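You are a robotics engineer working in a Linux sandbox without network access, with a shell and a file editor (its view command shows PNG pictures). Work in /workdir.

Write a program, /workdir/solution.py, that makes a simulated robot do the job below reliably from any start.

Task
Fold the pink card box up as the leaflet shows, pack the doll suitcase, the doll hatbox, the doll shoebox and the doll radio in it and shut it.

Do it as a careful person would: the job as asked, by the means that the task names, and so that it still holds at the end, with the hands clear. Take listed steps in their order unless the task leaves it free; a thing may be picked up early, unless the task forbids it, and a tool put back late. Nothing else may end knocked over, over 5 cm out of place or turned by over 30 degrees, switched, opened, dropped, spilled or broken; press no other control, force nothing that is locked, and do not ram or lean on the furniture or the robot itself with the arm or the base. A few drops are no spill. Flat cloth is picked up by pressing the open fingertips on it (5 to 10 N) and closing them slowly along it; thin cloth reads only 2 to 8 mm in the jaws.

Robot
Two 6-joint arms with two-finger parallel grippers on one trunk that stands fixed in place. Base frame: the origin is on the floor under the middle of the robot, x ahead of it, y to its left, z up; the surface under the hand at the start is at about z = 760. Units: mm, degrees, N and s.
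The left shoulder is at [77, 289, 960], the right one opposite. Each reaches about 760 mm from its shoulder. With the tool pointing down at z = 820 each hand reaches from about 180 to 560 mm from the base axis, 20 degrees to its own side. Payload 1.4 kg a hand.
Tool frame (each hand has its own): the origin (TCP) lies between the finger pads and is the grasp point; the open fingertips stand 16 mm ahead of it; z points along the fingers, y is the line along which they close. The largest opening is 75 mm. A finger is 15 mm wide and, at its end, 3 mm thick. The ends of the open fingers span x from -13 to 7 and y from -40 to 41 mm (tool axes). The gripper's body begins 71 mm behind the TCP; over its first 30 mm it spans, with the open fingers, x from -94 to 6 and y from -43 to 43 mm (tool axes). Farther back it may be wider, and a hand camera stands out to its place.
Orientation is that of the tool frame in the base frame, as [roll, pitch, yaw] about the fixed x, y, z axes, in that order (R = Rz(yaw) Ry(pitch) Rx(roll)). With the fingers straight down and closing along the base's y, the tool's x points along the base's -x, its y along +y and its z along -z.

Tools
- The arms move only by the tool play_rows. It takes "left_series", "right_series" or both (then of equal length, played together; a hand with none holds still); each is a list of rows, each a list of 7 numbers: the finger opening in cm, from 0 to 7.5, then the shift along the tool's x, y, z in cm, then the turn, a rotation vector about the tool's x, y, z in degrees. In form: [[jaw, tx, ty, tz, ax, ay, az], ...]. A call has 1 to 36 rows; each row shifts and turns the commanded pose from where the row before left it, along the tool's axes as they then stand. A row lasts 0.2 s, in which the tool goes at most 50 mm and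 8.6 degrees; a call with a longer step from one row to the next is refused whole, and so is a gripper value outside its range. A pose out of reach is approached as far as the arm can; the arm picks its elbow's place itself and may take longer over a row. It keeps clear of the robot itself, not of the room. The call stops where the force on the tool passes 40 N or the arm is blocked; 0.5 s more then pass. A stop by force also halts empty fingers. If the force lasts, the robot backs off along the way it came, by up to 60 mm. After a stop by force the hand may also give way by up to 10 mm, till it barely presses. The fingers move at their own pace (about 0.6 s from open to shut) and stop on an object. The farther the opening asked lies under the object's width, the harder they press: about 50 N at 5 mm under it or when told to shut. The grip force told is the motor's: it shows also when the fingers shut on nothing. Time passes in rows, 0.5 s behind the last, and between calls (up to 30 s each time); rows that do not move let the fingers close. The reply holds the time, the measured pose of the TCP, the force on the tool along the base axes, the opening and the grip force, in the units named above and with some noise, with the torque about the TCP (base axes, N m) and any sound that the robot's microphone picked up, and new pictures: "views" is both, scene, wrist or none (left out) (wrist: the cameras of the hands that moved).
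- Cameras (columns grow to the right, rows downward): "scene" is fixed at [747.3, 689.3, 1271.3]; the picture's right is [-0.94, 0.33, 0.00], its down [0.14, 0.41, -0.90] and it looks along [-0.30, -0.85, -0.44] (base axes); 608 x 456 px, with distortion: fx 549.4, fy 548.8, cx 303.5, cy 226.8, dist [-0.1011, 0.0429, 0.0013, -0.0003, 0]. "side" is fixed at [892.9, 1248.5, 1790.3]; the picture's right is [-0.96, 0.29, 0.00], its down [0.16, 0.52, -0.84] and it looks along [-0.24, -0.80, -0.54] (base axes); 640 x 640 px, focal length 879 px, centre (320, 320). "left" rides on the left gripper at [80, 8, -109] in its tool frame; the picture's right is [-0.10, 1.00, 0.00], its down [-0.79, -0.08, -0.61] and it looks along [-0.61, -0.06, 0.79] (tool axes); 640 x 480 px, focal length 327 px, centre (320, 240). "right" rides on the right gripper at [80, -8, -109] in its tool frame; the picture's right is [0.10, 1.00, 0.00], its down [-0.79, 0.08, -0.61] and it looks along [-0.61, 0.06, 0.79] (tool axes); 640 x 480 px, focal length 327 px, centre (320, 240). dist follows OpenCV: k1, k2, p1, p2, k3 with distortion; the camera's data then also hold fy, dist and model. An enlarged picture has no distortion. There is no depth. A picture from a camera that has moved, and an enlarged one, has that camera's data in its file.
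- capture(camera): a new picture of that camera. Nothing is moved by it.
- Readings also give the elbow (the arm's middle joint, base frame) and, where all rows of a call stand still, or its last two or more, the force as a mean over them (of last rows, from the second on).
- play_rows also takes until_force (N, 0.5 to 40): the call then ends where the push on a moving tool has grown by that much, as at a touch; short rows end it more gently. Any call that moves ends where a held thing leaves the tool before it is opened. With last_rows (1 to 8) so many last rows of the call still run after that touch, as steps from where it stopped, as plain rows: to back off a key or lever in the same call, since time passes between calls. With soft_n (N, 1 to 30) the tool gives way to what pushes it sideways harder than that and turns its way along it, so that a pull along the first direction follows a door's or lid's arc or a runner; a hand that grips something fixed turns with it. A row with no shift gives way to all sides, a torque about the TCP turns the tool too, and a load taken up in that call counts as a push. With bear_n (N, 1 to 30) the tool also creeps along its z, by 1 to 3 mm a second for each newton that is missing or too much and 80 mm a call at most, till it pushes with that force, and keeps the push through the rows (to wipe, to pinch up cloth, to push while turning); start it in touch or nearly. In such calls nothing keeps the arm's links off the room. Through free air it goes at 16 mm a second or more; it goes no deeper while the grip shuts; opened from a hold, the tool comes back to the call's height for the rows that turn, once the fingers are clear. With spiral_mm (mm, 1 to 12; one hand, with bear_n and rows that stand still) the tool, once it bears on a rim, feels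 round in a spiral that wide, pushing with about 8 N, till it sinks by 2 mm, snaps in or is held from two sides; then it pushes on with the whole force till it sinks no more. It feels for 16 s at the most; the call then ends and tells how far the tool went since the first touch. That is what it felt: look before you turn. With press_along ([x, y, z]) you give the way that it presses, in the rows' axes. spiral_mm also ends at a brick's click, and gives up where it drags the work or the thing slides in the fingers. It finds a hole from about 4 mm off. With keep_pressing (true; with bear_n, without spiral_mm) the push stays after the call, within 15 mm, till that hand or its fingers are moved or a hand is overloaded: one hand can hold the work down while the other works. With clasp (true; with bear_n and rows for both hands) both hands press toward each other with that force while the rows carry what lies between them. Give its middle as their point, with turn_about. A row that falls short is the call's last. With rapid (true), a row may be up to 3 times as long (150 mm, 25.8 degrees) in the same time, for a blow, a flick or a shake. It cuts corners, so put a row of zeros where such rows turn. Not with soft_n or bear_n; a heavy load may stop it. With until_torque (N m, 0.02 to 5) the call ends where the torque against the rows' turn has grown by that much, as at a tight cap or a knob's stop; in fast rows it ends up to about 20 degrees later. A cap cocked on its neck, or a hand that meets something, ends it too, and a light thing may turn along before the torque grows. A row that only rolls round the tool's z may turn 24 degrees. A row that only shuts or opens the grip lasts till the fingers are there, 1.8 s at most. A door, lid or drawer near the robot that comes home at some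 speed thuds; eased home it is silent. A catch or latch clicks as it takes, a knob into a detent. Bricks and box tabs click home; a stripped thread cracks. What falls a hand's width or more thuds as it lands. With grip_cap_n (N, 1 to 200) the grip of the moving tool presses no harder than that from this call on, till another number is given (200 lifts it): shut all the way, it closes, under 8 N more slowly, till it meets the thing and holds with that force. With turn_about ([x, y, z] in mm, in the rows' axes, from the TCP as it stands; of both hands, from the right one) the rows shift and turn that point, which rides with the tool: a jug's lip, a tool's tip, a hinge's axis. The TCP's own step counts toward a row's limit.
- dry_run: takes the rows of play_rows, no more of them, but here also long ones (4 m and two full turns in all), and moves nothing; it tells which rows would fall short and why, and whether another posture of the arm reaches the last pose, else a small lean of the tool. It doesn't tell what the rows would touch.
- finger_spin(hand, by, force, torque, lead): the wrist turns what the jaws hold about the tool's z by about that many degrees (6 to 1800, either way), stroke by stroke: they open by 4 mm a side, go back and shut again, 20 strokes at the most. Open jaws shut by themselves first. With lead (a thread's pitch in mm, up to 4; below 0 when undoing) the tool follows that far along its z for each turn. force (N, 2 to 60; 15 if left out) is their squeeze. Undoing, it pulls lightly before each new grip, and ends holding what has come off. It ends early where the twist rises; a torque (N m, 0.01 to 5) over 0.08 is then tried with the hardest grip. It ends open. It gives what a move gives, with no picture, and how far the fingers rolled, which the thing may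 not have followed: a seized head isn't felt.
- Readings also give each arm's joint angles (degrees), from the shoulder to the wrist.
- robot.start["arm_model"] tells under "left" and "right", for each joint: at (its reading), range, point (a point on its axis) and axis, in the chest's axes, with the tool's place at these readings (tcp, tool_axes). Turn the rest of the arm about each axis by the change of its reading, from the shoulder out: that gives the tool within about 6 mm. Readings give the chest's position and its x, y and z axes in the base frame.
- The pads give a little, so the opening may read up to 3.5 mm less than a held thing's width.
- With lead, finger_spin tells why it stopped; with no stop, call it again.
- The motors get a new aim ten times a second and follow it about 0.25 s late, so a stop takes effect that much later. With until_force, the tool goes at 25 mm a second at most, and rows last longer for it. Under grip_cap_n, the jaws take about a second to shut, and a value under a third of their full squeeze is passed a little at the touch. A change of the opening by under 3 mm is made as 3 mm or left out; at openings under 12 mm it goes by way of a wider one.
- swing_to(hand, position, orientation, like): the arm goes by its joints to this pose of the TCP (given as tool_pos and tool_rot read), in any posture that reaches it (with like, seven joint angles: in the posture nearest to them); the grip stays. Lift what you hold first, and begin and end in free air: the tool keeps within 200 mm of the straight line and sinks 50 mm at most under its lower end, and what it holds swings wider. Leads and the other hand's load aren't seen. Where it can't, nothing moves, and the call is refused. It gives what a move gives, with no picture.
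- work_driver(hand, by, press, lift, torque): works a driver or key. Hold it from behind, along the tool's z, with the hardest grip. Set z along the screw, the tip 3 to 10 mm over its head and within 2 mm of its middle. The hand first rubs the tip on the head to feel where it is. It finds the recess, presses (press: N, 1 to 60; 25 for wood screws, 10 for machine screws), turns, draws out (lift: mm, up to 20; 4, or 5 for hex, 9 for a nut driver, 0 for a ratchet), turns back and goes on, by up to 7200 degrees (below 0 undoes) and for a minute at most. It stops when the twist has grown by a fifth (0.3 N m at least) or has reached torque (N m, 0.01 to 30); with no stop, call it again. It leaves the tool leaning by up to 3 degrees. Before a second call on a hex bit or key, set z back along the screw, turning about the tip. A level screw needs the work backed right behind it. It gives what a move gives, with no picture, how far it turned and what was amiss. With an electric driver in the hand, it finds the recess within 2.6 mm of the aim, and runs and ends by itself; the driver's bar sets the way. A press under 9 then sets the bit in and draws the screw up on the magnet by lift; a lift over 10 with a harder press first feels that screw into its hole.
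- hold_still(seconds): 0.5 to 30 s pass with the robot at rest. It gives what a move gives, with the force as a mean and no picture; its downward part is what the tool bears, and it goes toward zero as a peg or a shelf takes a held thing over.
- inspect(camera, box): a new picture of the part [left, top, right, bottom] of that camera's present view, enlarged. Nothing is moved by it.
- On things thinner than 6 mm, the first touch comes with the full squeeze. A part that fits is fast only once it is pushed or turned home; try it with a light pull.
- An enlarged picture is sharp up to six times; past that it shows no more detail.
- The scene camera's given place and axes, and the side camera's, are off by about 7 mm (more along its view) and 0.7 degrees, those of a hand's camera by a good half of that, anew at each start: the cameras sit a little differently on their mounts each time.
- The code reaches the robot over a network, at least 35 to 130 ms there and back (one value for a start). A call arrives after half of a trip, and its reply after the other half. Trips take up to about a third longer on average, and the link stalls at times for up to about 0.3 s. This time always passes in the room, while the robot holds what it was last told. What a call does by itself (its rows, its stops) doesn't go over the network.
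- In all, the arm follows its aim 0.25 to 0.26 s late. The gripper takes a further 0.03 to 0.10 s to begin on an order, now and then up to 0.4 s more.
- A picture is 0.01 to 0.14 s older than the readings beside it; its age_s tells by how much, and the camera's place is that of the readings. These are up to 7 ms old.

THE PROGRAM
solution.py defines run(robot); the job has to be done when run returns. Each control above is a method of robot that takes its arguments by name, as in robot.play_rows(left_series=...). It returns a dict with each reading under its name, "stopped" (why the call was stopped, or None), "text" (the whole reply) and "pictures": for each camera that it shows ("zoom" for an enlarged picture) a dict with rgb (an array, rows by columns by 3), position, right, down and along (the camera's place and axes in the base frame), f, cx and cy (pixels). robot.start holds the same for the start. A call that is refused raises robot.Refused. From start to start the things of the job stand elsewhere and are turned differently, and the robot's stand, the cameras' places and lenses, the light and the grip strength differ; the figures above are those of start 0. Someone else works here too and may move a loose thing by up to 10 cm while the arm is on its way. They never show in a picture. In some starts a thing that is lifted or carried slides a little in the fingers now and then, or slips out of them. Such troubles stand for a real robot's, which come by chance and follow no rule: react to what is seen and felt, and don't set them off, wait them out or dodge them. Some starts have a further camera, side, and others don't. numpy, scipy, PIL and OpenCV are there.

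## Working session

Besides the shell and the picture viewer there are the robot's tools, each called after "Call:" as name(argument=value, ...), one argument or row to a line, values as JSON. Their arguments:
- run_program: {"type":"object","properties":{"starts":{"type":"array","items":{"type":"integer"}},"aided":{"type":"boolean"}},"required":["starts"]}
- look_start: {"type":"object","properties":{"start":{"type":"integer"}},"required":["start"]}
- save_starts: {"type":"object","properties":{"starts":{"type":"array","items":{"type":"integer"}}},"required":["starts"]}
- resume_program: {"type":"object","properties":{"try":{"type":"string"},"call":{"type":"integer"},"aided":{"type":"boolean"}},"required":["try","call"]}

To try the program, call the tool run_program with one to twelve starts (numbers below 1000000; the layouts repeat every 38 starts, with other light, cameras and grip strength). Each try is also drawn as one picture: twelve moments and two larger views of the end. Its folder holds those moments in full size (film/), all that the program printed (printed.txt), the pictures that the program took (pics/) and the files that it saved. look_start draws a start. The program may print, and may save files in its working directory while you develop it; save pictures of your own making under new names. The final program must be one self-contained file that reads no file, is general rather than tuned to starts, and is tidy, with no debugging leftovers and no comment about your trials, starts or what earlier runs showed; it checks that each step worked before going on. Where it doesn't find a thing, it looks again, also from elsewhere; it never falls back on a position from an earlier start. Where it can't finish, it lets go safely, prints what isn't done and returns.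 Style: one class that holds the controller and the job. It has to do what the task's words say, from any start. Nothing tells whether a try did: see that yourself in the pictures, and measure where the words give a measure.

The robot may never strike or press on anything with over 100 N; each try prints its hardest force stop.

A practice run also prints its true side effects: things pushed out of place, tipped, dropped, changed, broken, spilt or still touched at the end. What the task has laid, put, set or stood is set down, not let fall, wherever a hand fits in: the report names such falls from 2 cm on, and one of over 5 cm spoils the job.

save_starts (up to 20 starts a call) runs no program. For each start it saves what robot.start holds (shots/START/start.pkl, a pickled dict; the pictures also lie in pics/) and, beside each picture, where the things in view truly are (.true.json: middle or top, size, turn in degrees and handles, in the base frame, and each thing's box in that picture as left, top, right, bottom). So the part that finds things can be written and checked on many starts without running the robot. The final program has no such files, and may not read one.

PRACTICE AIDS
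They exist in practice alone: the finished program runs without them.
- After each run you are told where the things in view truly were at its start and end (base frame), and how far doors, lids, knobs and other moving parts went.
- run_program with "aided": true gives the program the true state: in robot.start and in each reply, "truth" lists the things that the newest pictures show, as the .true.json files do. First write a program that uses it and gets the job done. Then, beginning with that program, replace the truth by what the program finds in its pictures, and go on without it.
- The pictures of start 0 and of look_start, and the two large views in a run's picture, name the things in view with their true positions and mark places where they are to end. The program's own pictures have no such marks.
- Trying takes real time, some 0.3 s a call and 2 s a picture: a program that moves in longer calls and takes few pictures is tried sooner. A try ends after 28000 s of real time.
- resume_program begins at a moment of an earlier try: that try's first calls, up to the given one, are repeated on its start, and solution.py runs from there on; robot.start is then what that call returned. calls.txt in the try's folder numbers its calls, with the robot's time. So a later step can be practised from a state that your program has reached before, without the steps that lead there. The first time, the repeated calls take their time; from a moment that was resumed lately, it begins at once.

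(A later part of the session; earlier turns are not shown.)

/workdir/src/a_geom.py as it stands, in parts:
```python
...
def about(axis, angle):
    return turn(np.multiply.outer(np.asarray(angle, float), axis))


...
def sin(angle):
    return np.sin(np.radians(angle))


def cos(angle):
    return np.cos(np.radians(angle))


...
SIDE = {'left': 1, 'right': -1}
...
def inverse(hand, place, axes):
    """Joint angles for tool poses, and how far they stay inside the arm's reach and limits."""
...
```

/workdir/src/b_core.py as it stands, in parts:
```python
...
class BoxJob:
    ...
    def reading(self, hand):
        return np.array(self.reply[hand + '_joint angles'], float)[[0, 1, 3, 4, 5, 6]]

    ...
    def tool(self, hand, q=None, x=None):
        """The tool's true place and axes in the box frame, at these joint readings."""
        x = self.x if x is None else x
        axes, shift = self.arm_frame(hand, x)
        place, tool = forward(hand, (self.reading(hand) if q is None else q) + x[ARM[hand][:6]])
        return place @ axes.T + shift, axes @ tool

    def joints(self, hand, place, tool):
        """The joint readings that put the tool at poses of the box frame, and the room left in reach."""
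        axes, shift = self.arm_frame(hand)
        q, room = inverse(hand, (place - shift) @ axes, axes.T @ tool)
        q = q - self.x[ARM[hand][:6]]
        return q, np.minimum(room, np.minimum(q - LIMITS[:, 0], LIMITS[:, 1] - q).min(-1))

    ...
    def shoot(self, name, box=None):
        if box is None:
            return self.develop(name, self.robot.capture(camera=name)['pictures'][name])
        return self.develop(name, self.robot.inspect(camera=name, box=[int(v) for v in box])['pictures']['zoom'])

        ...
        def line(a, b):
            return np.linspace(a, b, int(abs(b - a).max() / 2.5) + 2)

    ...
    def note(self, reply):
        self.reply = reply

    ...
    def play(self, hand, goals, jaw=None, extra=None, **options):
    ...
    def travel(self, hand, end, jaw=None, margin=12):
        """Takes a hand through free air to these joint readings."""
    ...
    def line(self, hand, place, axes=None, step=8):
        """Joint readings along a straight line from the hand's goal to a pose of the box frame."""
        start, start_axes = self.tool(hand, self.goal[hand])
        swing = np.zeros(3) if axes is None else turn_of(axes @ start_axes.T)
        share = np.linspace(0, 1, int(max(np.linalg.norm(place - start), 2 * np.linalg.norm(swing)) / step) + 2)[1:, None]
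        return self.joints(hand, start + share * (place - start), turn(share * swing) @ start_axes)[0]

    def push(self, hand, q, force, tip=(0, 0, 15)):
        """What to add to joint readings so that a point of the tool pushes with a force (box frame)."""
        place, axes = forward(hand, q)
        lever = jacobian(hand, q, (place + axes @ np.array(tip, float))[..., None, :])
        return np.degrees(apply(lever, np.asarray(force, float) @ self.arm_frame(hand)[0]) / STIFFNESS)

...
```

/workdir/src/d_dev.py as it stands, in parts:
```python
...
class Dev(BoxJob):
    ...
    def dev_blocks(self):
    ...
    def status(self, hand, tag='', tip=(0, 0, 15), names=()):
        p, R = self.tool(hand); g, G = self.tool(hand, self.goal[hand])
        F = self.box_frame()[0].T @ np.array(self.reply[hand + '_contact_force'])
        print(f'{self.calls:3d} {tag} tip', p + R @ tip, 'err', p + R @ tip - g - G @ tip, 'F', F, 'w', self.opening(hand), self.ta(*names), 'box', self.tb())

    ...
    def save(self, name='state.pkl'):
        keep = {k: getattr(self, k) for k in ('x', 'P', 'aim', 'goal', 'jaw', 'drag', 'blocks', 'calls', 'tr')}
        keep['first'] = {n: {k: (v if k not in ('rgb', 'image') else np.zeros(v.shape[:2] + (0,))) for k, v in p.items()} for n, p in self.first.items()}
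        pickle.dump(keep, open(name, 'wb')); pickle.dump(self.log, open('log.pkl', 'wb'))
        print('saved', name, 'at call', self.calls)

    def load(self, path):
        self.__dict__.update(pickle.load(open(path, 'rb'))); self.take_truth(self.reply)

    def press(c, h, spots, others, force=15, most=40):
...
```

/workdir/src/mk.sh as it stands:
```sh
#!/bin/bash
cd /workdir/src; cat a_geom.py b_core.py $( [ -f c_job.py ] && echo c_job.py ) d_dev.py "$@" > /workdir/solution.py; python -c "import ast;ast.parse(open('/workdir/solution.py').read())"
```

Call:
resume_program(
  try="011_start25",
  call=30,
  aided=true,
)

```text
start 25: the program ran to its end; ended at 123 s after 17 calls; force stops 0; side effects: gift is still touched; picture: runs/017_start25/film.png
truly, at the start (base frame, mm): pink card box middle [397.0, -119.0, 761.0], turned -125.0 degrees; doll suitcase middle [655.0, 205.0, 773.0], turned 163.0 degrees; pink card box inside top [399.0, -120.0, 763.0], turned -125.0 degrees; doll hatbox middle [569.0, 235.0, 773.0], turned 159.0 degrees; doll shoebox middle [624.0, 125.0, 773.0], turned 152.0 degrees; doll radio middle [539.0, 158.0, 772.0], turned 165.0 degrees; pink card box inner wall middle [275.0, -32.0, 761.0], turned to 0.0 degrees (shut 90.0, open 0.0); pink card box wall top middle [297.0, -48.0, 761.0], turned to -0.0 degrees (shut 90.0, open 0.0); pink card box front wall middle [319.0, -64.0, 761.0], turned to -0.0 degrees (shut 90.0, open 0.0); pink card box right front ear middle [248.0, -161.0, 761.0], turned to -0.0 degrees (shut 90.0, open 0.0); pink card box right side middle [328.0, -217.0, 761.0], turned to 0.0 degrees (shut 90.0, open 0.0); pink card box left front ear middle [387.0, 36.0, 761.0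], turned to -0.0 degrees (shut 90.0, open 0.0); pink card box left side middle [467.0, -20.0, 761.0], turned to 0.0 degrees (shut 90.0, open 0.0); pink card box back wall middle [476.0, -174.0, 761.0], turned to -0.0 degrees (shut 90.0, open 0.0); pink card box right back ear middle [406.0, -272.0, 761.0], turned to 0.0 degrees (shut 90.0, open 0.0); small white tray middle [597.0, 180.0, 765.0], turned 159.0 degrees
truly, at the end (base frame, mm): pink card box middle [397.0, -119.0, 761.0], turned -125.0 degrees; doll suitcase middle [655.0, 205.0, 773.0], turned 163.0 degrees; pink card box inside top [399.0, -120.0, 763.0], turned -125.0 degrees; doll hatbox middle [569.0, 235.0, 773.0], turned 159.0 degrees; doll shoebox middle [624.0, 125.0, 773.0], turned 152.0 degrees; doll radio middle [539.0, 158.0, 772.0], turned 165.0 degrees; pink card box right front ear middle [250.0, -163.0, 772.0], turned to 20.0 degrees (shut 90.0, open 0.0); pink card box left side middle [467.0, -20.0, 761.0], turned to 0.0 degrees (shut 90.0, open 0.0); pink card box left back ear middle [545.0, -75.0, 761.0], turned to 0.0 degrees (shut 90.0, open 0.0); pink card box left front ear middle [387.0, 36.0, 762.0], turned to -0.0 degrees (shut 90.0, open 0.0); pink card box back wall middle [476.0, -174.0, 761.0], turned to 0.0 degrees (shut 90.0, open 0.0); pink card box front wall middle [319.0, -64.0, 762.0], turned to -0.0 degrees (shut 90.0, open 0.0); pink card box wall top middle [297.0, -48.0, 762.0], turned to -0.0 degrees (shut 90.0, open 0.0); pink card box inner wall middle [275.0, -33.0, 762.0], turned to -0.0 degrees (shut 90.0, open 0.0); pink card box right side middle [328.0, -218.0, 762.0], turned to -0.0 degrees (shut 90.0, open 0.0); twist tie middle [616.0, -32.0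, 764.0], turned -135.0 degrees
truly, parts that move: pink card box inner wall turns from 90 (shut) to 0 (open) degrees: 0 at the start, 0 to 0 on the way, -0 at the end; pink card box wall top turns from 90 (shut) to 0 (open) degrees: -0 at the start, -0 to -0 on the way, -0 at the end; pink card box front wall turns from 90 (shut) to 0 (open) degrees: -0 at the start, -0 to -0 on the way, -0 at the end; pink card box right front ear turns from 90 (shut) to 0 (open) degrees: -0 at the start, -0 to 48.5 on the way, 20 at the end; pink card box right side turns from 90 (shut) to 0 (open) degrees: 0 at the start, 0 to 0 on the way, -0 at the end; pink card box left front ear turns from 90 (shut) to 0 (open) degrees: -0 at the start, -0 to -0 on the way, -0 at the end; pink card box left side turns from 90 (shut) to 0 (open) degrees: 0 at the start, 0 to 0 on the way, 0 at the end; pink card box back wall turns from 90 (shut) to 0 (open) degrees: -0 at the start, -0 to -0 on the way, 0 at the end
press lean 39.42232154330165 [-60.   0.] [34.4 55.2 75.9 22.8 56.2 -3.2] gap 76.05917843743566
 33 pressed tip [-64.2  -3.5  -2.5] err [-4.2 -3.5 -5.5] F [ 1.1 -0.2 16. ] w 0.0  box [ 397. -119. -125.]
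 35 down tip [ 119.6 -131.     1.4] err [2.6 0.  2.9] F [ 1.  -0.4  6.6] w 40.0 sideR=0 earR=-0 box [ 397. -119. -125.]
 36 in tip [ 119.5 -126.4    1.6] err [-0.   4.5  0.1] F [-0.7 -2.5 -0.1] w 40.3 sideR=0 earR=-0 box [ 397. -119. -125.]
 37 arc 6 tip [ 119.5 -125.6    7.7] err [-0.   0.6 -0.2] F [ 0.  -3.4 -1.5] w 40.3 sideR=0 earR=6 box [ 397. -119. -125.]
 38 arc 12 tip [ 119.1 -124.5   14.3] err [-0.5  0.6  0.3] F [-0.1 -3.7 -1.5] w 40.3 sideR=0 earR=12 box [ 397. -119. -125.]
 39 arc 18 tip [ 119.2 -123.2   19.8] err [-0.3  0.3 -0.3] F [ 0.5 -4.4  0.3] w 40.3 sideR=-0 earR=18 box [ 397. -119. -125.]
 41 arc 24 tip [ 119.6 -120.9   25.8] err [ 0.1  0.3 -0.2] F [ 0.7 -4.6  0. ] w 40.3 sideR=-0 earR=24 box [ 397. -119. -125.]
 42 arc 32 tip [ 119.4 -116.5   33.7] err [-0.1  0.8  0.4] F [ 0.2 -3.3  0.7] w 40.3 sideR=-0 earR=33 box [ 397. -119. -125.]
 43 arc 40 tip [ 119.3 -113.    39. ] err [-0.2 -0.6 -1.1] F [-0.9 -3.7 -0.2] w 40.1 sideR=-0 earR=39 box [ 397. -119. -125.]
 44 arc 50 tip [ 119.1 -105.8   46.7] err [-0.5 -0.7 -0.8] F [ 0.2 -3.2  0.2] w 40.1 sideR=-0 earR=48 box [ 397. -119. -125.]
saved state.pkl at call 44
 45 released tip [ 119.5 -140.6   39.1] err [ 2.5 -0.6 -0.9] F [1.  0.2 1. ] w 40.0 sideR=-0 earR=20 box [ 397. -119. -125.]
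 46 wait tip [ 119.9 -141.5   38.3] err [ 2.9 -1.5 -1.7] F [0.3 0.3 0.3] w 40.0 sideR=-0 earR=20 box [ 397. -119. -125.]
saved end.pkl at call 47
```

```bash
cd /workdir/src; cat > e3.py <<'EOF'


def run(robot):
    c = Dev(robot); c.load('/workdir/runs/017_start25/end.pkl')
    h = 'right'; w = 40; x = 117; s = 1; lean = 8
    R = about(X, lean) @ np.array([np.cross(-s * Y, -Z), -s * Y, -Z]).T
    tip = np.array([.75, s * w / 2, 15.5])
    at = lambda p: np.array(p, float) - R @ tip
    def st(t):
        c.status(h, t, tip, ('sideR', 'earR')); print('       pull', inverse(h, *c.aim[h])[0] - c.reading(h))
    def spot(a):
        d = np.array([0, -cos(a), sin(a)]); n = np.array([0, -sin(a), -cos(a)]); o = np.array([x, -68.3, 1.5])
        return o + 1.5 * n + (60 * d + 12 * R[:, 2] if a < 82 else 48 * d)
    now = 20
    for top in (70, 90, 120, 150):
        c.play(h, c.line(h, at(spot(now) - [0, 5, 0]), R))
        A = np.arange(now, top + .1, 5); G = c.joints(h, at([spot(a) for a in A]), R)[0]
        c.play(h, G, extra=c.push(h, G, [[0, 2.5 * cos(a) * (a < 50), 0] for a in A])); st(f'to {top}')
        A = np.arange(top, max(25, top - 60), -8); c.play(h, c.joints(h, at([spot(a) - [0, (top - a) * .2, 0] for a in A]), R)[0]); st('released')
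        now = c.tr['right front ear']['now']
    c.note(robot.hold_still(seconds=20)); st('wait')
    c.shoot(h)
    c.save('end.pkl')
EOF
./mk.sh e3.py
```

```text
(no output)
```

Call:
resume_program(
  try="017_start25",
  call=47,
  aided=true,
)

```text
start 25: the program ran to its end; ended at 171 s after 14 calls; force stops 0; side effects: gift is still touched; gift right front ear is still touched; picture: runs/018_start25/film.png
truly, at the start (base frame, mm): pink card box middle [397.0, -119.0, 761.0], turned -125.0 degrees; doll suitcase middle [655.0, 205.0, 773.0], turned 163.0 degrees; pink card box inside top [399.0, -120.0, 763.0], turned -125.0 degrees; doll hatbox middle [569.0, 235.0, 773.0], turned 159.0 degrees; doll shoebox middle [624.0, 125.0, 773.0], turned 152.0 degrees; doll radio middle [539.0, 158.0, 772.0], turned 165.0 degrees; pink card box inner wall middle [275.0, -32.0, 761.0], turned to 0.0 degrees (shut 90.0, open 0.0); pink card box wall top middle [297.0, -48.0, 761.0], turned to -0.0 degrees (shut 90.0, open 0.0); pink card box front wall middle [319.0, -64.0, 761.0], turned to -0.0 degrees (shut 90.0, open 0.0); pink card box right front ear middle [248.0, -161.0, 761.0], turned to -0.0 degrees (shut 90.0, open 0.0); pink card box right side middle [328.0, -217.0, 761.0], turned to 0.0 degrees (shut 90.0, open 0.0); pink card box left front ear middle [387.0, 36.0, 761.0], turned to -0.0 degrees (shut 90.0, open 0.0); pink card box left side middle [467.0, -20.0, 761.0], turned to 0.0 degrees (shut 90.0, open 0.0); pink card box back wall middle [476.0, -174.0, 761.0], turned to -0.0 degrees (shut 90.0, open 0.0); pink card box right back ear middle [406.0, -272.0, 761.0], turned to 0.0 degrees (shut 90.0, open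 0.0); small white tray middle [597.0, 180.0, 765.0], turned 159.0 degrees
truly, at the end (base frame, mm): pink card box middle [397.0, -119.0, 761.0], turned -125.0 degrees; doll suitcase middle [655.0, 205.0, 773.0], turned 163.0 degrees; pink card box inside top [399.0, -120.0, 763.0], turned -125.0 degrees; doll hatbox middle [569.0, 235.0, 773.0], turned 159.0 degrees; doll shoebox middle [624.0, 125.0, 773.0], turned 152.0 degrees; doll radio middle [539.0, 158.0, 772.0], turned 165.0 degrees; pink card box right front ear middle [268.0, -175.0, 790.0], turned to 79.5 degrees (shut 90.0, open 0.0); pink card box left side middle [467.0, -20.0, 761.0], turned to 0.0 degrees (shut 90.0, open 0.0); pink card box right side middle [328.0, -218.0, 762.0], turned to 0.0 degrees (shut 90.0, open 0.0); pink card box left back ear middle [545.0, -75.0, 761.0], turned to 0.0 degrees (shut 90.0, open 0.0); pink card box left front ear middle [387.0, 36.0, 762.0], turned to -0.0 degrees (shut 90.0, open 0.0); pink card box back wall middle [476.0, -174.0, 761.0], turned to 0.0 degrees (shut 90.0, open 0.0); pink card box front wall middle [319.0, -64.0, 762.0], turned to -0.0 degrees (shut 90.0, open 0.0); pink card box wall top middle [297.0, -48.0, 762.0], turned to -0.0 degrees (shut 90.0, open 0.0); pink card box inner wall middle [275.0, -33.0, 762.0], turned to -0.0 degrees (shut 90.0, open 0.0); pink card box right back ear middle [406.0, -272.0, 762.0], turned to 0.0 degrees (shut 90.0, open 0.0)
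truly, parts that move: pink card box inner wall turns from 90 (shut) to 0 (open) degrees: 0 at the start, 0 to 0 on the way, -0 at the end; pink card box wall top turns from 90 (shut) to 0 (open) degrees: -0 at the start, -0 to -0 on the way, -0 at the end; pink card box front wall turns from 90 (shut) to 0 (open) degrees: -0 at the start, -0 to -0 on the way, -0 at the end; pink card box right front ear turns from 90 (shut) to 0 (open) degrees: -0 at the start, -0 to 143.4 on the way, 79.5 at the end; pink card box right side turns from 90 (shut) to 0 (open) degrees: 0 at the start, 0 to 0.1 on the way, 0 at the end; pink card box left front ear turns from 90 (shut) to 0 (open) degrees: -0 at the start, -0 to -0 on the way, -0 at the end; pink card box left side turns from 90 (shut) to 0 (open) degrees: 0 at the start, 0 to 0 on the way, 0 at the end; pink card box back wall turns from 90 (shut) to 0 (open) degrees: -0 at the start, -0 to -0 on the way, 0 at the end
 49 to 70 tip [117.6 -91.7  45.5] err [ 0.6 -3.2 -0. ] F [-0.4 -0.8 -0.6] w 40.0 sideR=-0 earR=65 box [ 397. -119. -125.]
       pull [-0.4 -0.7 -0.4 -0.1  0.3 -0.8]
 50 released tip [ 120.1 -129.1   17.3] err [ 3.1 -1.7 -1.1] F [0.  0.6 0.7] w 40.0 sideR=0 earR=31 box [ 397. -119. -125.]
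       pull [ 0.3  0.6  0.  -0.4  0.7  0.2]
 52 to 90 tip [118.3 -75.1  49.1] err [ 1.3 -1.7 -0.2] F [ 1.4 -2.8 -0.1] w 40.0 sideR=0 earR=82 box [ 397. -119. -125.]
       pull [-0.2  0.4 -0.4 -0.1  0.2 -0.5]
 53 released tip [ 118.9 -129.7   22.4] err [ 1.9 -1.3  0.5] F [0.8 0.2 1.1] w 40.0 sideR=0 earR=40 box [ 397. -119. -125.]
       pull [ 0.2  0.9  0.1 -0.5  0.4  0.3]
 55 to 120 tip [117.4 -51.3  46.2] err [ 0.4 -2.   0.6] F [ 2.2 -2.   0.5] w 40.1 sideR=0 earR=111 box [ 397. -119. -125.]
       pull [-0.4  0.4 -0.1 -1.1 -0.1 -0.7]
 56 released tip [ 119.3 -106.5   41.5] err [ 2.3 -1.  -1.3] F [-1.5  0.8  1.2] w 40.0 sideR=-0 earR=56 box [ 397. -119. -125.]
       pull [ 0.3  0.6 -0.  -0.1  0.5  0.4]
 58 to 150 tip [117.8 -30.1  30.6] err [ 0.8 -0.8  1.2] F [-0.1 -0.6  1.3] w 40.1 sideR=0 earR=143 box [ 397. -119. -125.]
       pull [-0.4  0.5  0.1 -1.2 -0.4 -0.8]
 59 released tip [117.7 -78.3  50.2] err [ 0.7 -0.7  0.7] F [-1.  -0.2 -0.6] w 40.0 sideR=-0 earR=80 box [ 397. -119. -125.]
       pull [ 0.3 -0.7  0.8 -0.2  0.6  0.5]
 60 wait tip [118.8 -78.8  50. ] err [ 1.8 -1.1  0.5] F [-0.1  0.4 -0.3] w 40.0 sideR=0 earR=80 box [ 397. -119. -125.]
       pull [ 0.3 -0.6  0.6 -0.2  0.6  0.4]
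saved end.pkl at call 61
```

```bash
cd /workdir/src; cat > e3.py <<'EOF'


def run(robot):
    c = Dev(robot); c.load('/workdir/runs/011_start25/state.pkl'); c.dev_blocks()
    c.drag = {hand: np.array([.25, .55, .5, .38, .38, .35]) for hand in SIDE}
    h = 'right'; w = 30; y = 10; s = -1; lean = 6
    R = about(Y, lean) @ np.array([np.cross(s * X, -Z), s * X, -Z]).T
    tip = np.array([.75, s * w / 2, 15.5])
    at = lambda p: np.array(p, float) - R @ tip
    st = lambda t: c.status(h, t, tip, ('sideR', 'sideL'))
    c.press('left', [(-10, 0), (-10, -20)], [(c.joints(h, at(p), R)[0], w) for p in ([147, y, 0], [90, y, 30])], force=27)
    c.save('held.pkl')
    for f in (7, 11):
        c.travel(h, c.joints(h, at([147, y, 30]), R)[0], w)
        c.play(h, c.line(h, at([147, y, -1.5]), step=4)); st('down')
        q = c.reading(h); c.goal[h] = q
        c.play(h, [q] * 5, extra=[c.push(h, q, [-f * u, 0, -2]) for u in (.3, .55, .8, 1, 1)]); st(f'in')
        q = c.reading(h); c.goal[h] = q; p, R1 = c.tool(h); p = p + R1 @ tip
        a0 = 0
        for a in (3, 6, 8, 10, 12, 14, 16, 19, 24, 30, 40):
            A = np.linspace(a0, a, 3)[1:]; a0 = a
            G = c.joints(h, p + 48 * np.c_[cos(A) - 1, 0 * A, sin(A)] - R1 @ tip, R1)[0]
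            ff = f if a < 20 else 5
            c.play(h, G, extra=c.push(h, G, np.c_[-ff * cos(A), 0 * A, -ff * sin(A) + 1])); st(f'arc {a}')
            if a > 5 and c.tr['right side']['now'] < 1.5: break
        else:
            c.save()
            c.play(h, c.line(h, at([156, y, 25]), R)); st('released')
            break
    c.save('end.pkl')
EOF
./mk.sh e3.py
```

```text
(no output)
```

Call:
resume_program(
  try="011_start25",
  call=30,
  aided=true,
)

```text
start 25: the program ran to its end; ended at 125 s after 27 calls; force stops 0; side effects: gift is still touched; picture: runs/019_start25/film.png
truly, at the start (base frame, mm): pink card box middle [397.0, -119.0, 761.0], turned -125.0 degrees; doll suitcase middle [655.0, 205.0, 773.0], turned 163.0 degrees; pink card box inside top [399.0, -120.0, 763.0], turned -125.0 degrees; doll hatbox middle [569.0, 235.0, 773.0], turned 159.0 degrees; doll shoebox middle [624.0, 125.0, 773.0], turned 152.0 degrees; doll radio middle [539.0, 158.0, 772.0], turned 165.0 degrees; pink card box inner wall middle [275.0, -32.0, 761.0], turned to 0.0 degrees (shut 90.0, open 0.0); pink card box wall top middle [297.0, -48.0, 761.0], turned to -0.0 degrees (shut 90.0, open 0.0); pink card box front wall middle [319.0, -64.0, 761.0], turned to -0.0 degrees (shut 90.0, open 0.0); pink card box right front ear middle [248.0, -161.0, 761.0], turned to -0.0 degrees (shut 90.0, open 0.0); pink card box right side middle [328.0, -217.0, 761.0], turned to 0.0 degrees (shut 90.0, open 0.0); pink card box left front ear middle [387.0, 36.0, 761.0], turned to -0.0 degrees (shut 90.0, open 0.0); pink card box left side middle [467.0, -20.0, 761.0], turned to 0.0 degrees (shut 90.0, open 0.0); pink card box back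 wall middle [476.0, -174.0, 761.0], turned to -0.0 degrees (shut 90.0, open 0.0); pink card box right back ear middle [406.0, -272.0, 761.0], turned to 0.0 degrees (shut 90.0, open 0.0); small white tray middle [597.0, 180.0, 765.0], turned 159.0 degrees
truly, at the end (base frame, mm): pink card box middle [398.0, -118.0, 761.0], turned -125.0 degrees; doll suitcase middle [655.0, 205.0, 773.0], turned 163.0 degrees; pink card box inside top [399.0, -119.0, 763.0], turned -125.0 degrees; doll hatbox middle [569.0, 235.0, 773.0], turned 159.0 degrees; doll shoebox middle [624.0, 125.0, 773.0], turned 152.0 degrees; doll radio middle [539.0, 158.0, 772.0], turned 165.0 degrees; pink card box right side middle [328.0, -217.0, 762.0], turned to 0.0 degrees (shut 90.0, open 0.0); pink card box front wall middle [319.0, -63.0, 762.0], turned to 0.0 degrees (shut 90.0, open 0.0); pink card box right back ear middle [407.0, -271.0, 762.0], turned to 0.0 degrees (shut 90.0, open 0.0); pink card box wall top middle [297.0, -48.0, 762.0], turned to -0.0 degrees (shut 90.0, open 0.0); pink card box left side middle [467.0, -19.0, 762.0], turned to 0.0 degrees (shut 90.0, open 0.0); pink card box back wall middle [476.0, -173.0, 761.0], turned to 0.0 degrees (shut 90.0, open 0.0); pink card box right front ear middle [249.0, -161.0, 762.0], turned to 0.0 degrees (shut 90.0, open 0.0); pink card box left front ear middle [387.0, 36.0, 762.0], turned to 0.0 degrees (shut 90.0, open 0.0); pink card box inner wall middle [275.0, -32.0, 762.0], turned to -0.0 degrees (shut 90.0, open 0.0); pink card box left back ear middle [545.0, -74.0, 762.0], turned to 0.0 degrees (shut 90.0, open 0.0)
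truly, parts that move: pink card box inner wall turns from 90 (shut) to 0 (open) degrees: 0 at the start, 0 to 0 on the way, -0 at the end; pink card box wall top turns from 90 (shut) to 0 (open) degrees: -0 at the start, -0 to -0 on the way, -0 at the end; pink card box front wall turns from 90 (shut) to 0 (open) degrees: -0 at the start, -0 to -0 on the way, 0 at the end; pink card box right front ear turns from 90 (shut) to 0 (open) degrees: -0 at the start, -0 to -0 on the way, 0 at the end; pink card box right side turns from 90 (shut) to 0 (open) degrees: 0 at the start, 0 to 13.2 on the way, 0 at the end; pink card box left front ear turns from 90 (shut) to 0 (open) degrees: -0 at the start, -0 to -0 on the way, 0 at the end; pink card box left side turns from 90 (shut) to 0 (open) degrees: 0 at the start, 0 to 0 on the way, 0 at the end; pink card box back wall turns from 90 (shut) to 0 (open) degrees: -0 at the start, -0 to -0 on the way, 0 at the end
=0 sideL=0 box [ 397. -119. -125.]
 37 arc 3 tip [141.4  11.3   3.3] err [-0.7  0.2 -0.1] F [ 6.3  0.2 -2.7] w 31.0 sideR=2 sideL=0 box [ 397. -119. -125.]
 38 arc 6 tip [140.6  12.2   5.5] err [-1.4  1.2 -0.5] F [ 5.8 -0.4 -3.6] w 31.0 sideR=4 sideL=0 box [ 397. -119. -125.]
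 39 arc 8 tip [141.   11.7   6.5] err [-0.7  0.7 -1.1] F [ 6.8 -0.5 -1.9] w 31.0 sideR=6 sideL=0 box [ 397. -119. -125.]
 40 arc 10 tip [140.5  11.6   7.4] err [-1.   0.5 -1.9] F [ 7.4  0.3 -3.5] w 31.0 sideR=7 sideL=0 box [ 397. -119. -125.]
 41 arc 12 tip [140.7  11.4   8.4] err [-0.5  0.4 -2.5] F [ 5.9  0.6 -2.6] w 31.0 sideR=8 sideL=0 box [ 397. -119. -125.]
 42 arc 14 tip [140.6  11.5  10.7] err [-0.2  0.5 -1.9] F [ 7.2 -1.8 -2.1] w 30.8 sideR=11 sideL=0 box [ 397. -119. -125.]
 43 arc 16 tip [140.4  11.7  11. ] err [-0.   0.7 -3.2] F [ 6.  -0.7 -3.3] w 31.0 sideR=12 sideL=0 box [ 397. -119. -125.]
 44 arc 19 tip [139.8  11.8  12.5] err [ 0.2  0.7 -4.1] F [ 7.6 -1.9 -3.6] w 31.0 sideR=13 sideL=0 box [ 397. -119. -125.]
 45 arc 24 tip [112.   23.3  26.2] err [-26.   12.2   5.8] F [-0.8  0.3 -0.5] w 30.2 sideR=0 sideL=0 box [ 397. -119. -125.]
 47 down tip [148.9   9.8   0.5] err [ 1.9 -0.2  2. ] F [ 0.6 -0.9  5.1] w 30.2 sideR=0 sideL=0 box [ 397. -119. -125.]
 48 in tip [140.1  10.8   1. ] err [-8.8  1.   0.6] F [ 9.6 -1.9  0.6] w 31.1 sideR=0 sideL=0 box [ 397. -119. -125.]
 49 arc 3 tip [139.5  11.4   2.7] err [-0.6  0.7 -0.9] F [10.5 -0.5 -2.2] w 31.3 sideR=1 sideL=0 box [ 397. -118. -125.]
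 50 arc 6 tip [139.4  11.4   4.3] err [-0.5  0.6 -1.8] F [10.4 -0.8 -1.8] w 31.3 sideR=4 sideL=0 box [ 397. -118. -125.]
 51 arc 8 tip [139.3  11.5   5.7] err [-0.4  0.7 -2. ] F [ 9.4 -0.3 -1.7] w 31.1 sideR=5 sideL=0 box [ 397. -118. -125.]
 52 arc 10 tip [138.7  11.4   7.9] err [-0.7  0.6 -1.4] F [11.7 -1.5 -2.7] w 31.1 sideR=8 sideL=0 box [ 398. -118. -125.]
 53 arc 12 tip [138.7  11.4   7.9] err [-0.3  0.6 -3.1] F [10.1  0.4 -1.8] w 31.1 sideR=8 sideL=0 box [ 398. -118. -125.]
 54 arc 14 tip [138.9  10.9   9.5] err [ 0.2  0.1 -3.1] F [10.1 -1.1 -2.8] w 31.1 sideR=10 sideL=0 box [ 398. -118. -125.]
 55 arc 16 tip [138.7  11.   10.5] err [ 0.4  0.3 -3.8] F [ 9.8 -0.1 -2.8] w 31.1 sideR=11 sideL=0 box [ 398. -118. -125.]
 56 arc 19 tip [138.6  11.4  11.9] err [ 1.1  0.6 -4.7] F [10.1  0.5 -3.5] w 31.1 sideR=13 sideL=0 box [ 398. -118. -125.]
 57 arc 24 tip [114.7  20.4  26.8] err [-21.3   9.6   6.2] F [ 1.3 -1.8  0.7] w 30.2 sideR=0 sideL=0 box [ 398. -118. -125.]
saved end.pkl at call 57
```

```bash
cd /workdir/src; grep -n "held.pkl" ../runs/019_start25/printed.txt; cat > e3.py <<'EOF'


def run(robot):
    c = Dev(robot); c.load('/workdir/runs/019_start25/held.pkl')
    h = 'right'; w = 30; y = 10; s = -1; lean = 6
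    R = about(Y, lean) @ np.array([np.cross(s * X, -Z), s * X, -Z]).T
    tip = np.array([.75, s * w / 2, 15.5])
    at = lambda p: np.array(p, float) - R @ tip
    st = lambda t: c.status(h, t, tip, ('sideR', 'sideL'))
    for f in (7, 11):
        c.travel(h, c.joints(h, at([147, y, 30]), R)[0], w)
        c.play(h, c.line(h, at([147, y, -1.5]), step=4))
        q = c.reading(h); c.goal[h] = q
        c.play(h, [q] * 5, extra=[c.push(h, q, [-f * u, 0, -2]) for u in (.3, .55, .8, 1, 1)]); st(f'in')
        q = c.reading(h); c.goal[h] = q; p, R1 = c.tool(h); p = p + R1 @ tip
        a0 = 0
        for a in (12, 16, 19, 22, 25, 28, 32, 36, 42):
            A = np.linspace(a0, a, 3 if a0 else 8)[1:]; a0 = a
            G = c.joints(h, p + 48 * np.c_[cos(A) - 1, 0 * A, sin(A)] - R1 @ tip, R1)[0]
            ff = f
            c.play(h, G, extra=c.push(h, G, np.c_[-ff * cos(A), 0 * A, -ff * sin(A) + 3])); st(f'arc {a}')
            if a > 5 and c.tr['right side']['now'] < a / 3: break
        else:
            c.save()
            c.play(h, c.line(h, at([156, y, 25]), R)); st('released')
            break
        if c.tr['right side']['now'] > 1: break
    c.save('end.pkl')
EOF
./mk.sh e3.py
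```

```text
3:saved held.pkl at call 33
```

Call:
resume_program(
  try="019_start25",
  call=33,
  aided=true,
)

```text
start 25: the program ran to its end; ended at 121 s after 18 calls; force stops 0; side effects: gift is still touched; picture: runs/020_start25/film.png
truly, at the start (base frame, mm): pink card box middle [397.0, -119.0, 761.0], turned -125.0 degrees; doll suitcase middle [655.0, 205.0, 773.0], turned 163.0 degrees; pink card box inside top [399.0, -120.0, 763.0], turned -125.0 degrees; doll hatbox middle [569.0, 235.0, 773.0], turned 159.0 degrees; doll shoebox middle [624.0, 125.0, 773.0], turned 152.0 degrees; doll radio middle [539.0, 158.0, 772.0], turned 165.0 degrees; pink card box inner wall middle [275.0, -32.0, 761.0], turned to 0.0 degrees (shut 90.0, open 0.0); pink card box wall top middle [297.0, -48.0, 761.0], turned to -0.0 degrees (shut 90.0, open 0.0); pink card box front wall middle [319.0, -64.0, 761.0], turned to -0.0 degrees (shut 90.0, open 0.0); pink card box right front ear middle [248.0, -161.0, 761.0], turned to -0.0 degrees (shut 90.0, open 0.0); pink card box right side middle [328.0, -217.0, 761.0], turned to 0.0 degrees (shut 90.0, open 0.0); pink card box left front ear middle [387.0, 36.0, 761.0], turned to -0.0 degrees (shut 90.0, open 0.0); pink card box left side middle [467.0, -20.0, 761.0], turned to 0.0 degrees (shut 90.0, open 0.0); pink card box back wall middle [476.0, -174.0, 761.0], turned to -0.0 degrees (shut 90.0, open 0.0); pink card box right back ear middle [406.0, -272.0, 761.0], turned to 0.0 degrees (shut 90.0, open 0.0); small white tray middle [597.0, 180.0, 765.0], turned 159.0 degrees
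truly, at the end (base frame, mm): pink card box middle [398.0, -118.0, 761.0], turned -125.0 degrees; doll suitcase middle [655.0, 205.0, 773.0], turned 163.0 degrees; pink card box inside top [399.0, -119.0, 763.0], turned -125.0 degrees; doll hatbox middle [569.0, 235.0, 773.0], turned 159.0 degrees; doll shoebox middle [624.0, 125.0, 773.0], turned 152.0 degrees; doll radio middle [539.0, 158.0, 772.0], turned 165.0 degrees; pink card box right side middle [329.0, -217.0, 766.0], turned to 9.5 degrees (shut 90.0, open 0.0); pink card box front wall middle [319.0, -63.0, 762.0], turned to 0.0 degrees (shut 90.0, open 0.0); pink card box right back ear middle [407.0, -271.0, 765.0], turned to 0.0 degrees (shut 90.0, open 0.0); pink card box wall top middle [297.0, -48.0, 762.0], turned to -0.0 degrees (shut 90.0, open 0.0); pink card box left side middle [467.0, -19.0, 762.0], turned to 0.0 degrees (shut 90.0, open 0.0); pink card box back wall middle [476.0, -173.0, 761.0], turned to 0.0 degrees (shut 90.0, open 0.0); pink card box left front ear middle [387.0, 36.0, 762.0], turned to 0.0 degrees (shut 90.0, open 0.0); pink card box inner wall middle [275.0, -32.0, 762.0], turned to -0.0 degrees (shut 90.0, open 0.0); pink card box right front ear middle [249.0, -161.0, 765.0], turned to 0.0 degrees (shut 90.0, open 0.0); pink card box left back ear middle [545.0, -74.0, 762.0], turned to 0.0 degrees (shut 90.0, open 0.0)
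truly, parts that move: pink card box inner wall turns from 90 (shut) to 0 (open) degrees: 0 at the start, 0 to 0 on the way, -0 at the end; pink card box wall top turns from 90 (shut) to 0 (open) degrees: -0 at the start, -0 to -0 on the way, -0 at the end; pink card box front wall turns from 90 (shut) to 0 (open) degrees: -0 at the start, -0 to -0 on the way, 0 at the end; pink card box right front ear turns from 90 (shut) to 0 (open) degrees: -0 at the start, -0 to -0 on the way, 0 at the end; pink card box right side turns from 90 (shut) to 0 (open) degrees: 0 at the start, 0 to 27.5 on the way, 9.5 at the end; pink card box left front ear turns from 90 (shut) to 0 (open) degrees: -0 at the start, -0 to -0 on the way, 0 at the end; pink card box left side turns from 90 (shut) to 0 (open) degrees: 0 at the start, 0 to 0 on the way, 0 at the end; pink card box back wall turns from 90 (shut) to 0 (open) degrees: -0 at the start, -0 to -0 on the way, 0 at the end
 36 in tip [141.8  10.5   1. ] err [-8.3  2.1  0.4] F [ 5.3 -2.  -0.4] w 30.8 sideR=0 sideL=0 box [ 397. -119. -125.]
 37 arc 12 tip [140.3  10.9  10.2] err [-0.4  0.4 -0.8] F [ 6.7 -0.7 -3. ] w 31.0 sideR=11 sideL=0 box [ 397. -119. -125.]
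 38 arc 16 tip [139.8  10.8  13.1] err [-0.2  0.2 -1.2] F [ 7.5 -0.4 -3.1] w 31.0 sideR=14 sideL=0 box [ 397. -119. -125.]
 39 arc 19 tip [104.5  24.9  26.4] err [-34.7  14.4   9.8] F [ 0.8 -0.1 -1.5] w 30.2 sideR=0 sideL=0 box [ 397. -119. -125.]
 42 in tip [140.2   9.5   1.1] err [-7.5  0.5  0.6] F [ 9.4 -1.2  1.2] w 31.1 sideR=0 sideL=0 box [ 397. -119. -125.]
 43 arc 12 tip [139.2   9.    9. ] err [ 0.  -0.6 -2. ] F [ 9.  -1.3 -2.3] w 31.1 sideR=10 sideL=0 box [ 397. -118. -125.]
 44 arc 16 tip [138.    9.5  12.2] err [-0.4 -0.  -2.1] F [ 9.7 -0.4 -1.6] w 31.1 sideR=13 sideL=0 box [ 397. -118. -125.]
 45 arc 19 tip [137.9   9.7  14. ] err [ 0.2  0.2 -2.7] F [ 9.3  1.2 -2.5] w 31.3 sideR=15 sideL=0 box [ 398. -118. -125.]
 46 arc 22 tip [137.5   9.8  16. ] err [ 0.8  0.3 -3. ] F [ 9.9 -2.6 -2.4] w 31.1 sideR=18 sideL=0 box [ 398. -118. -125.]
 47 arc 25 tip [137.2   9.7  17.9] err [ 1.4  0.2 -3.5] F [ 9.4 -0.7 -2.2] w 31.1 sideR=20 sideL=0 box [ 398. -118. -125.]
 48 arc 28 tip [135.7   9.4  20.7] err [ 1.1 -0.2 -2.9] F [ 8.5  0.2 -2.9] w 31.1 sideR=24 sideL=0 box [ 398. -118. -125.]
 49 arc 32 tip [135.3   9.7  21.6] err [ 2.4  0.1 -4.9] F [ 9.2 -0.4 -1.2] w 31.1 sideR=25 sideL=0 box [ 398. -118. -125.]
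 50 arc 36 tip [134.3   9.4  23.3] err [ 3.2 -0.2 -6. ] F [ 8.8  0.7 -0.6] w 31.1 sideR=28 sideL=0 box [ 398. -118. -125.]
 51 arc 42 tip [106.1  19.   34.2] err [-21.8   9.5   1. ] F [-0.4  0.7 -1.3] w 30.2 sideR=10 sideL=0 box [ 398. -118. -125.]
saved end.pkl at call 51
```

```bash
cd /workdir; ls; wc -l src/*; cat src/mk.sh
```

```text
dev
m1.png
m2.png
pics
runs
shots
solution.py
src
start0
  295 src/a_geom.py
  412 src/b_core.py
  104 src/d_dev.py
   15 src/e1.py
   43 src/e2.py
   28 src/e3.py
    2 src/mk.sh
  899 total
#!/bin/bash
cd /workdir/src; cat a_geom.py b_core.py $( [ -f c_job.py ] && echo c_job.py ) d_dev.py "$@" > /workdir/solution.py; python -c "import ast;ast.parse(open('/workdir/solution.py').read())"
```

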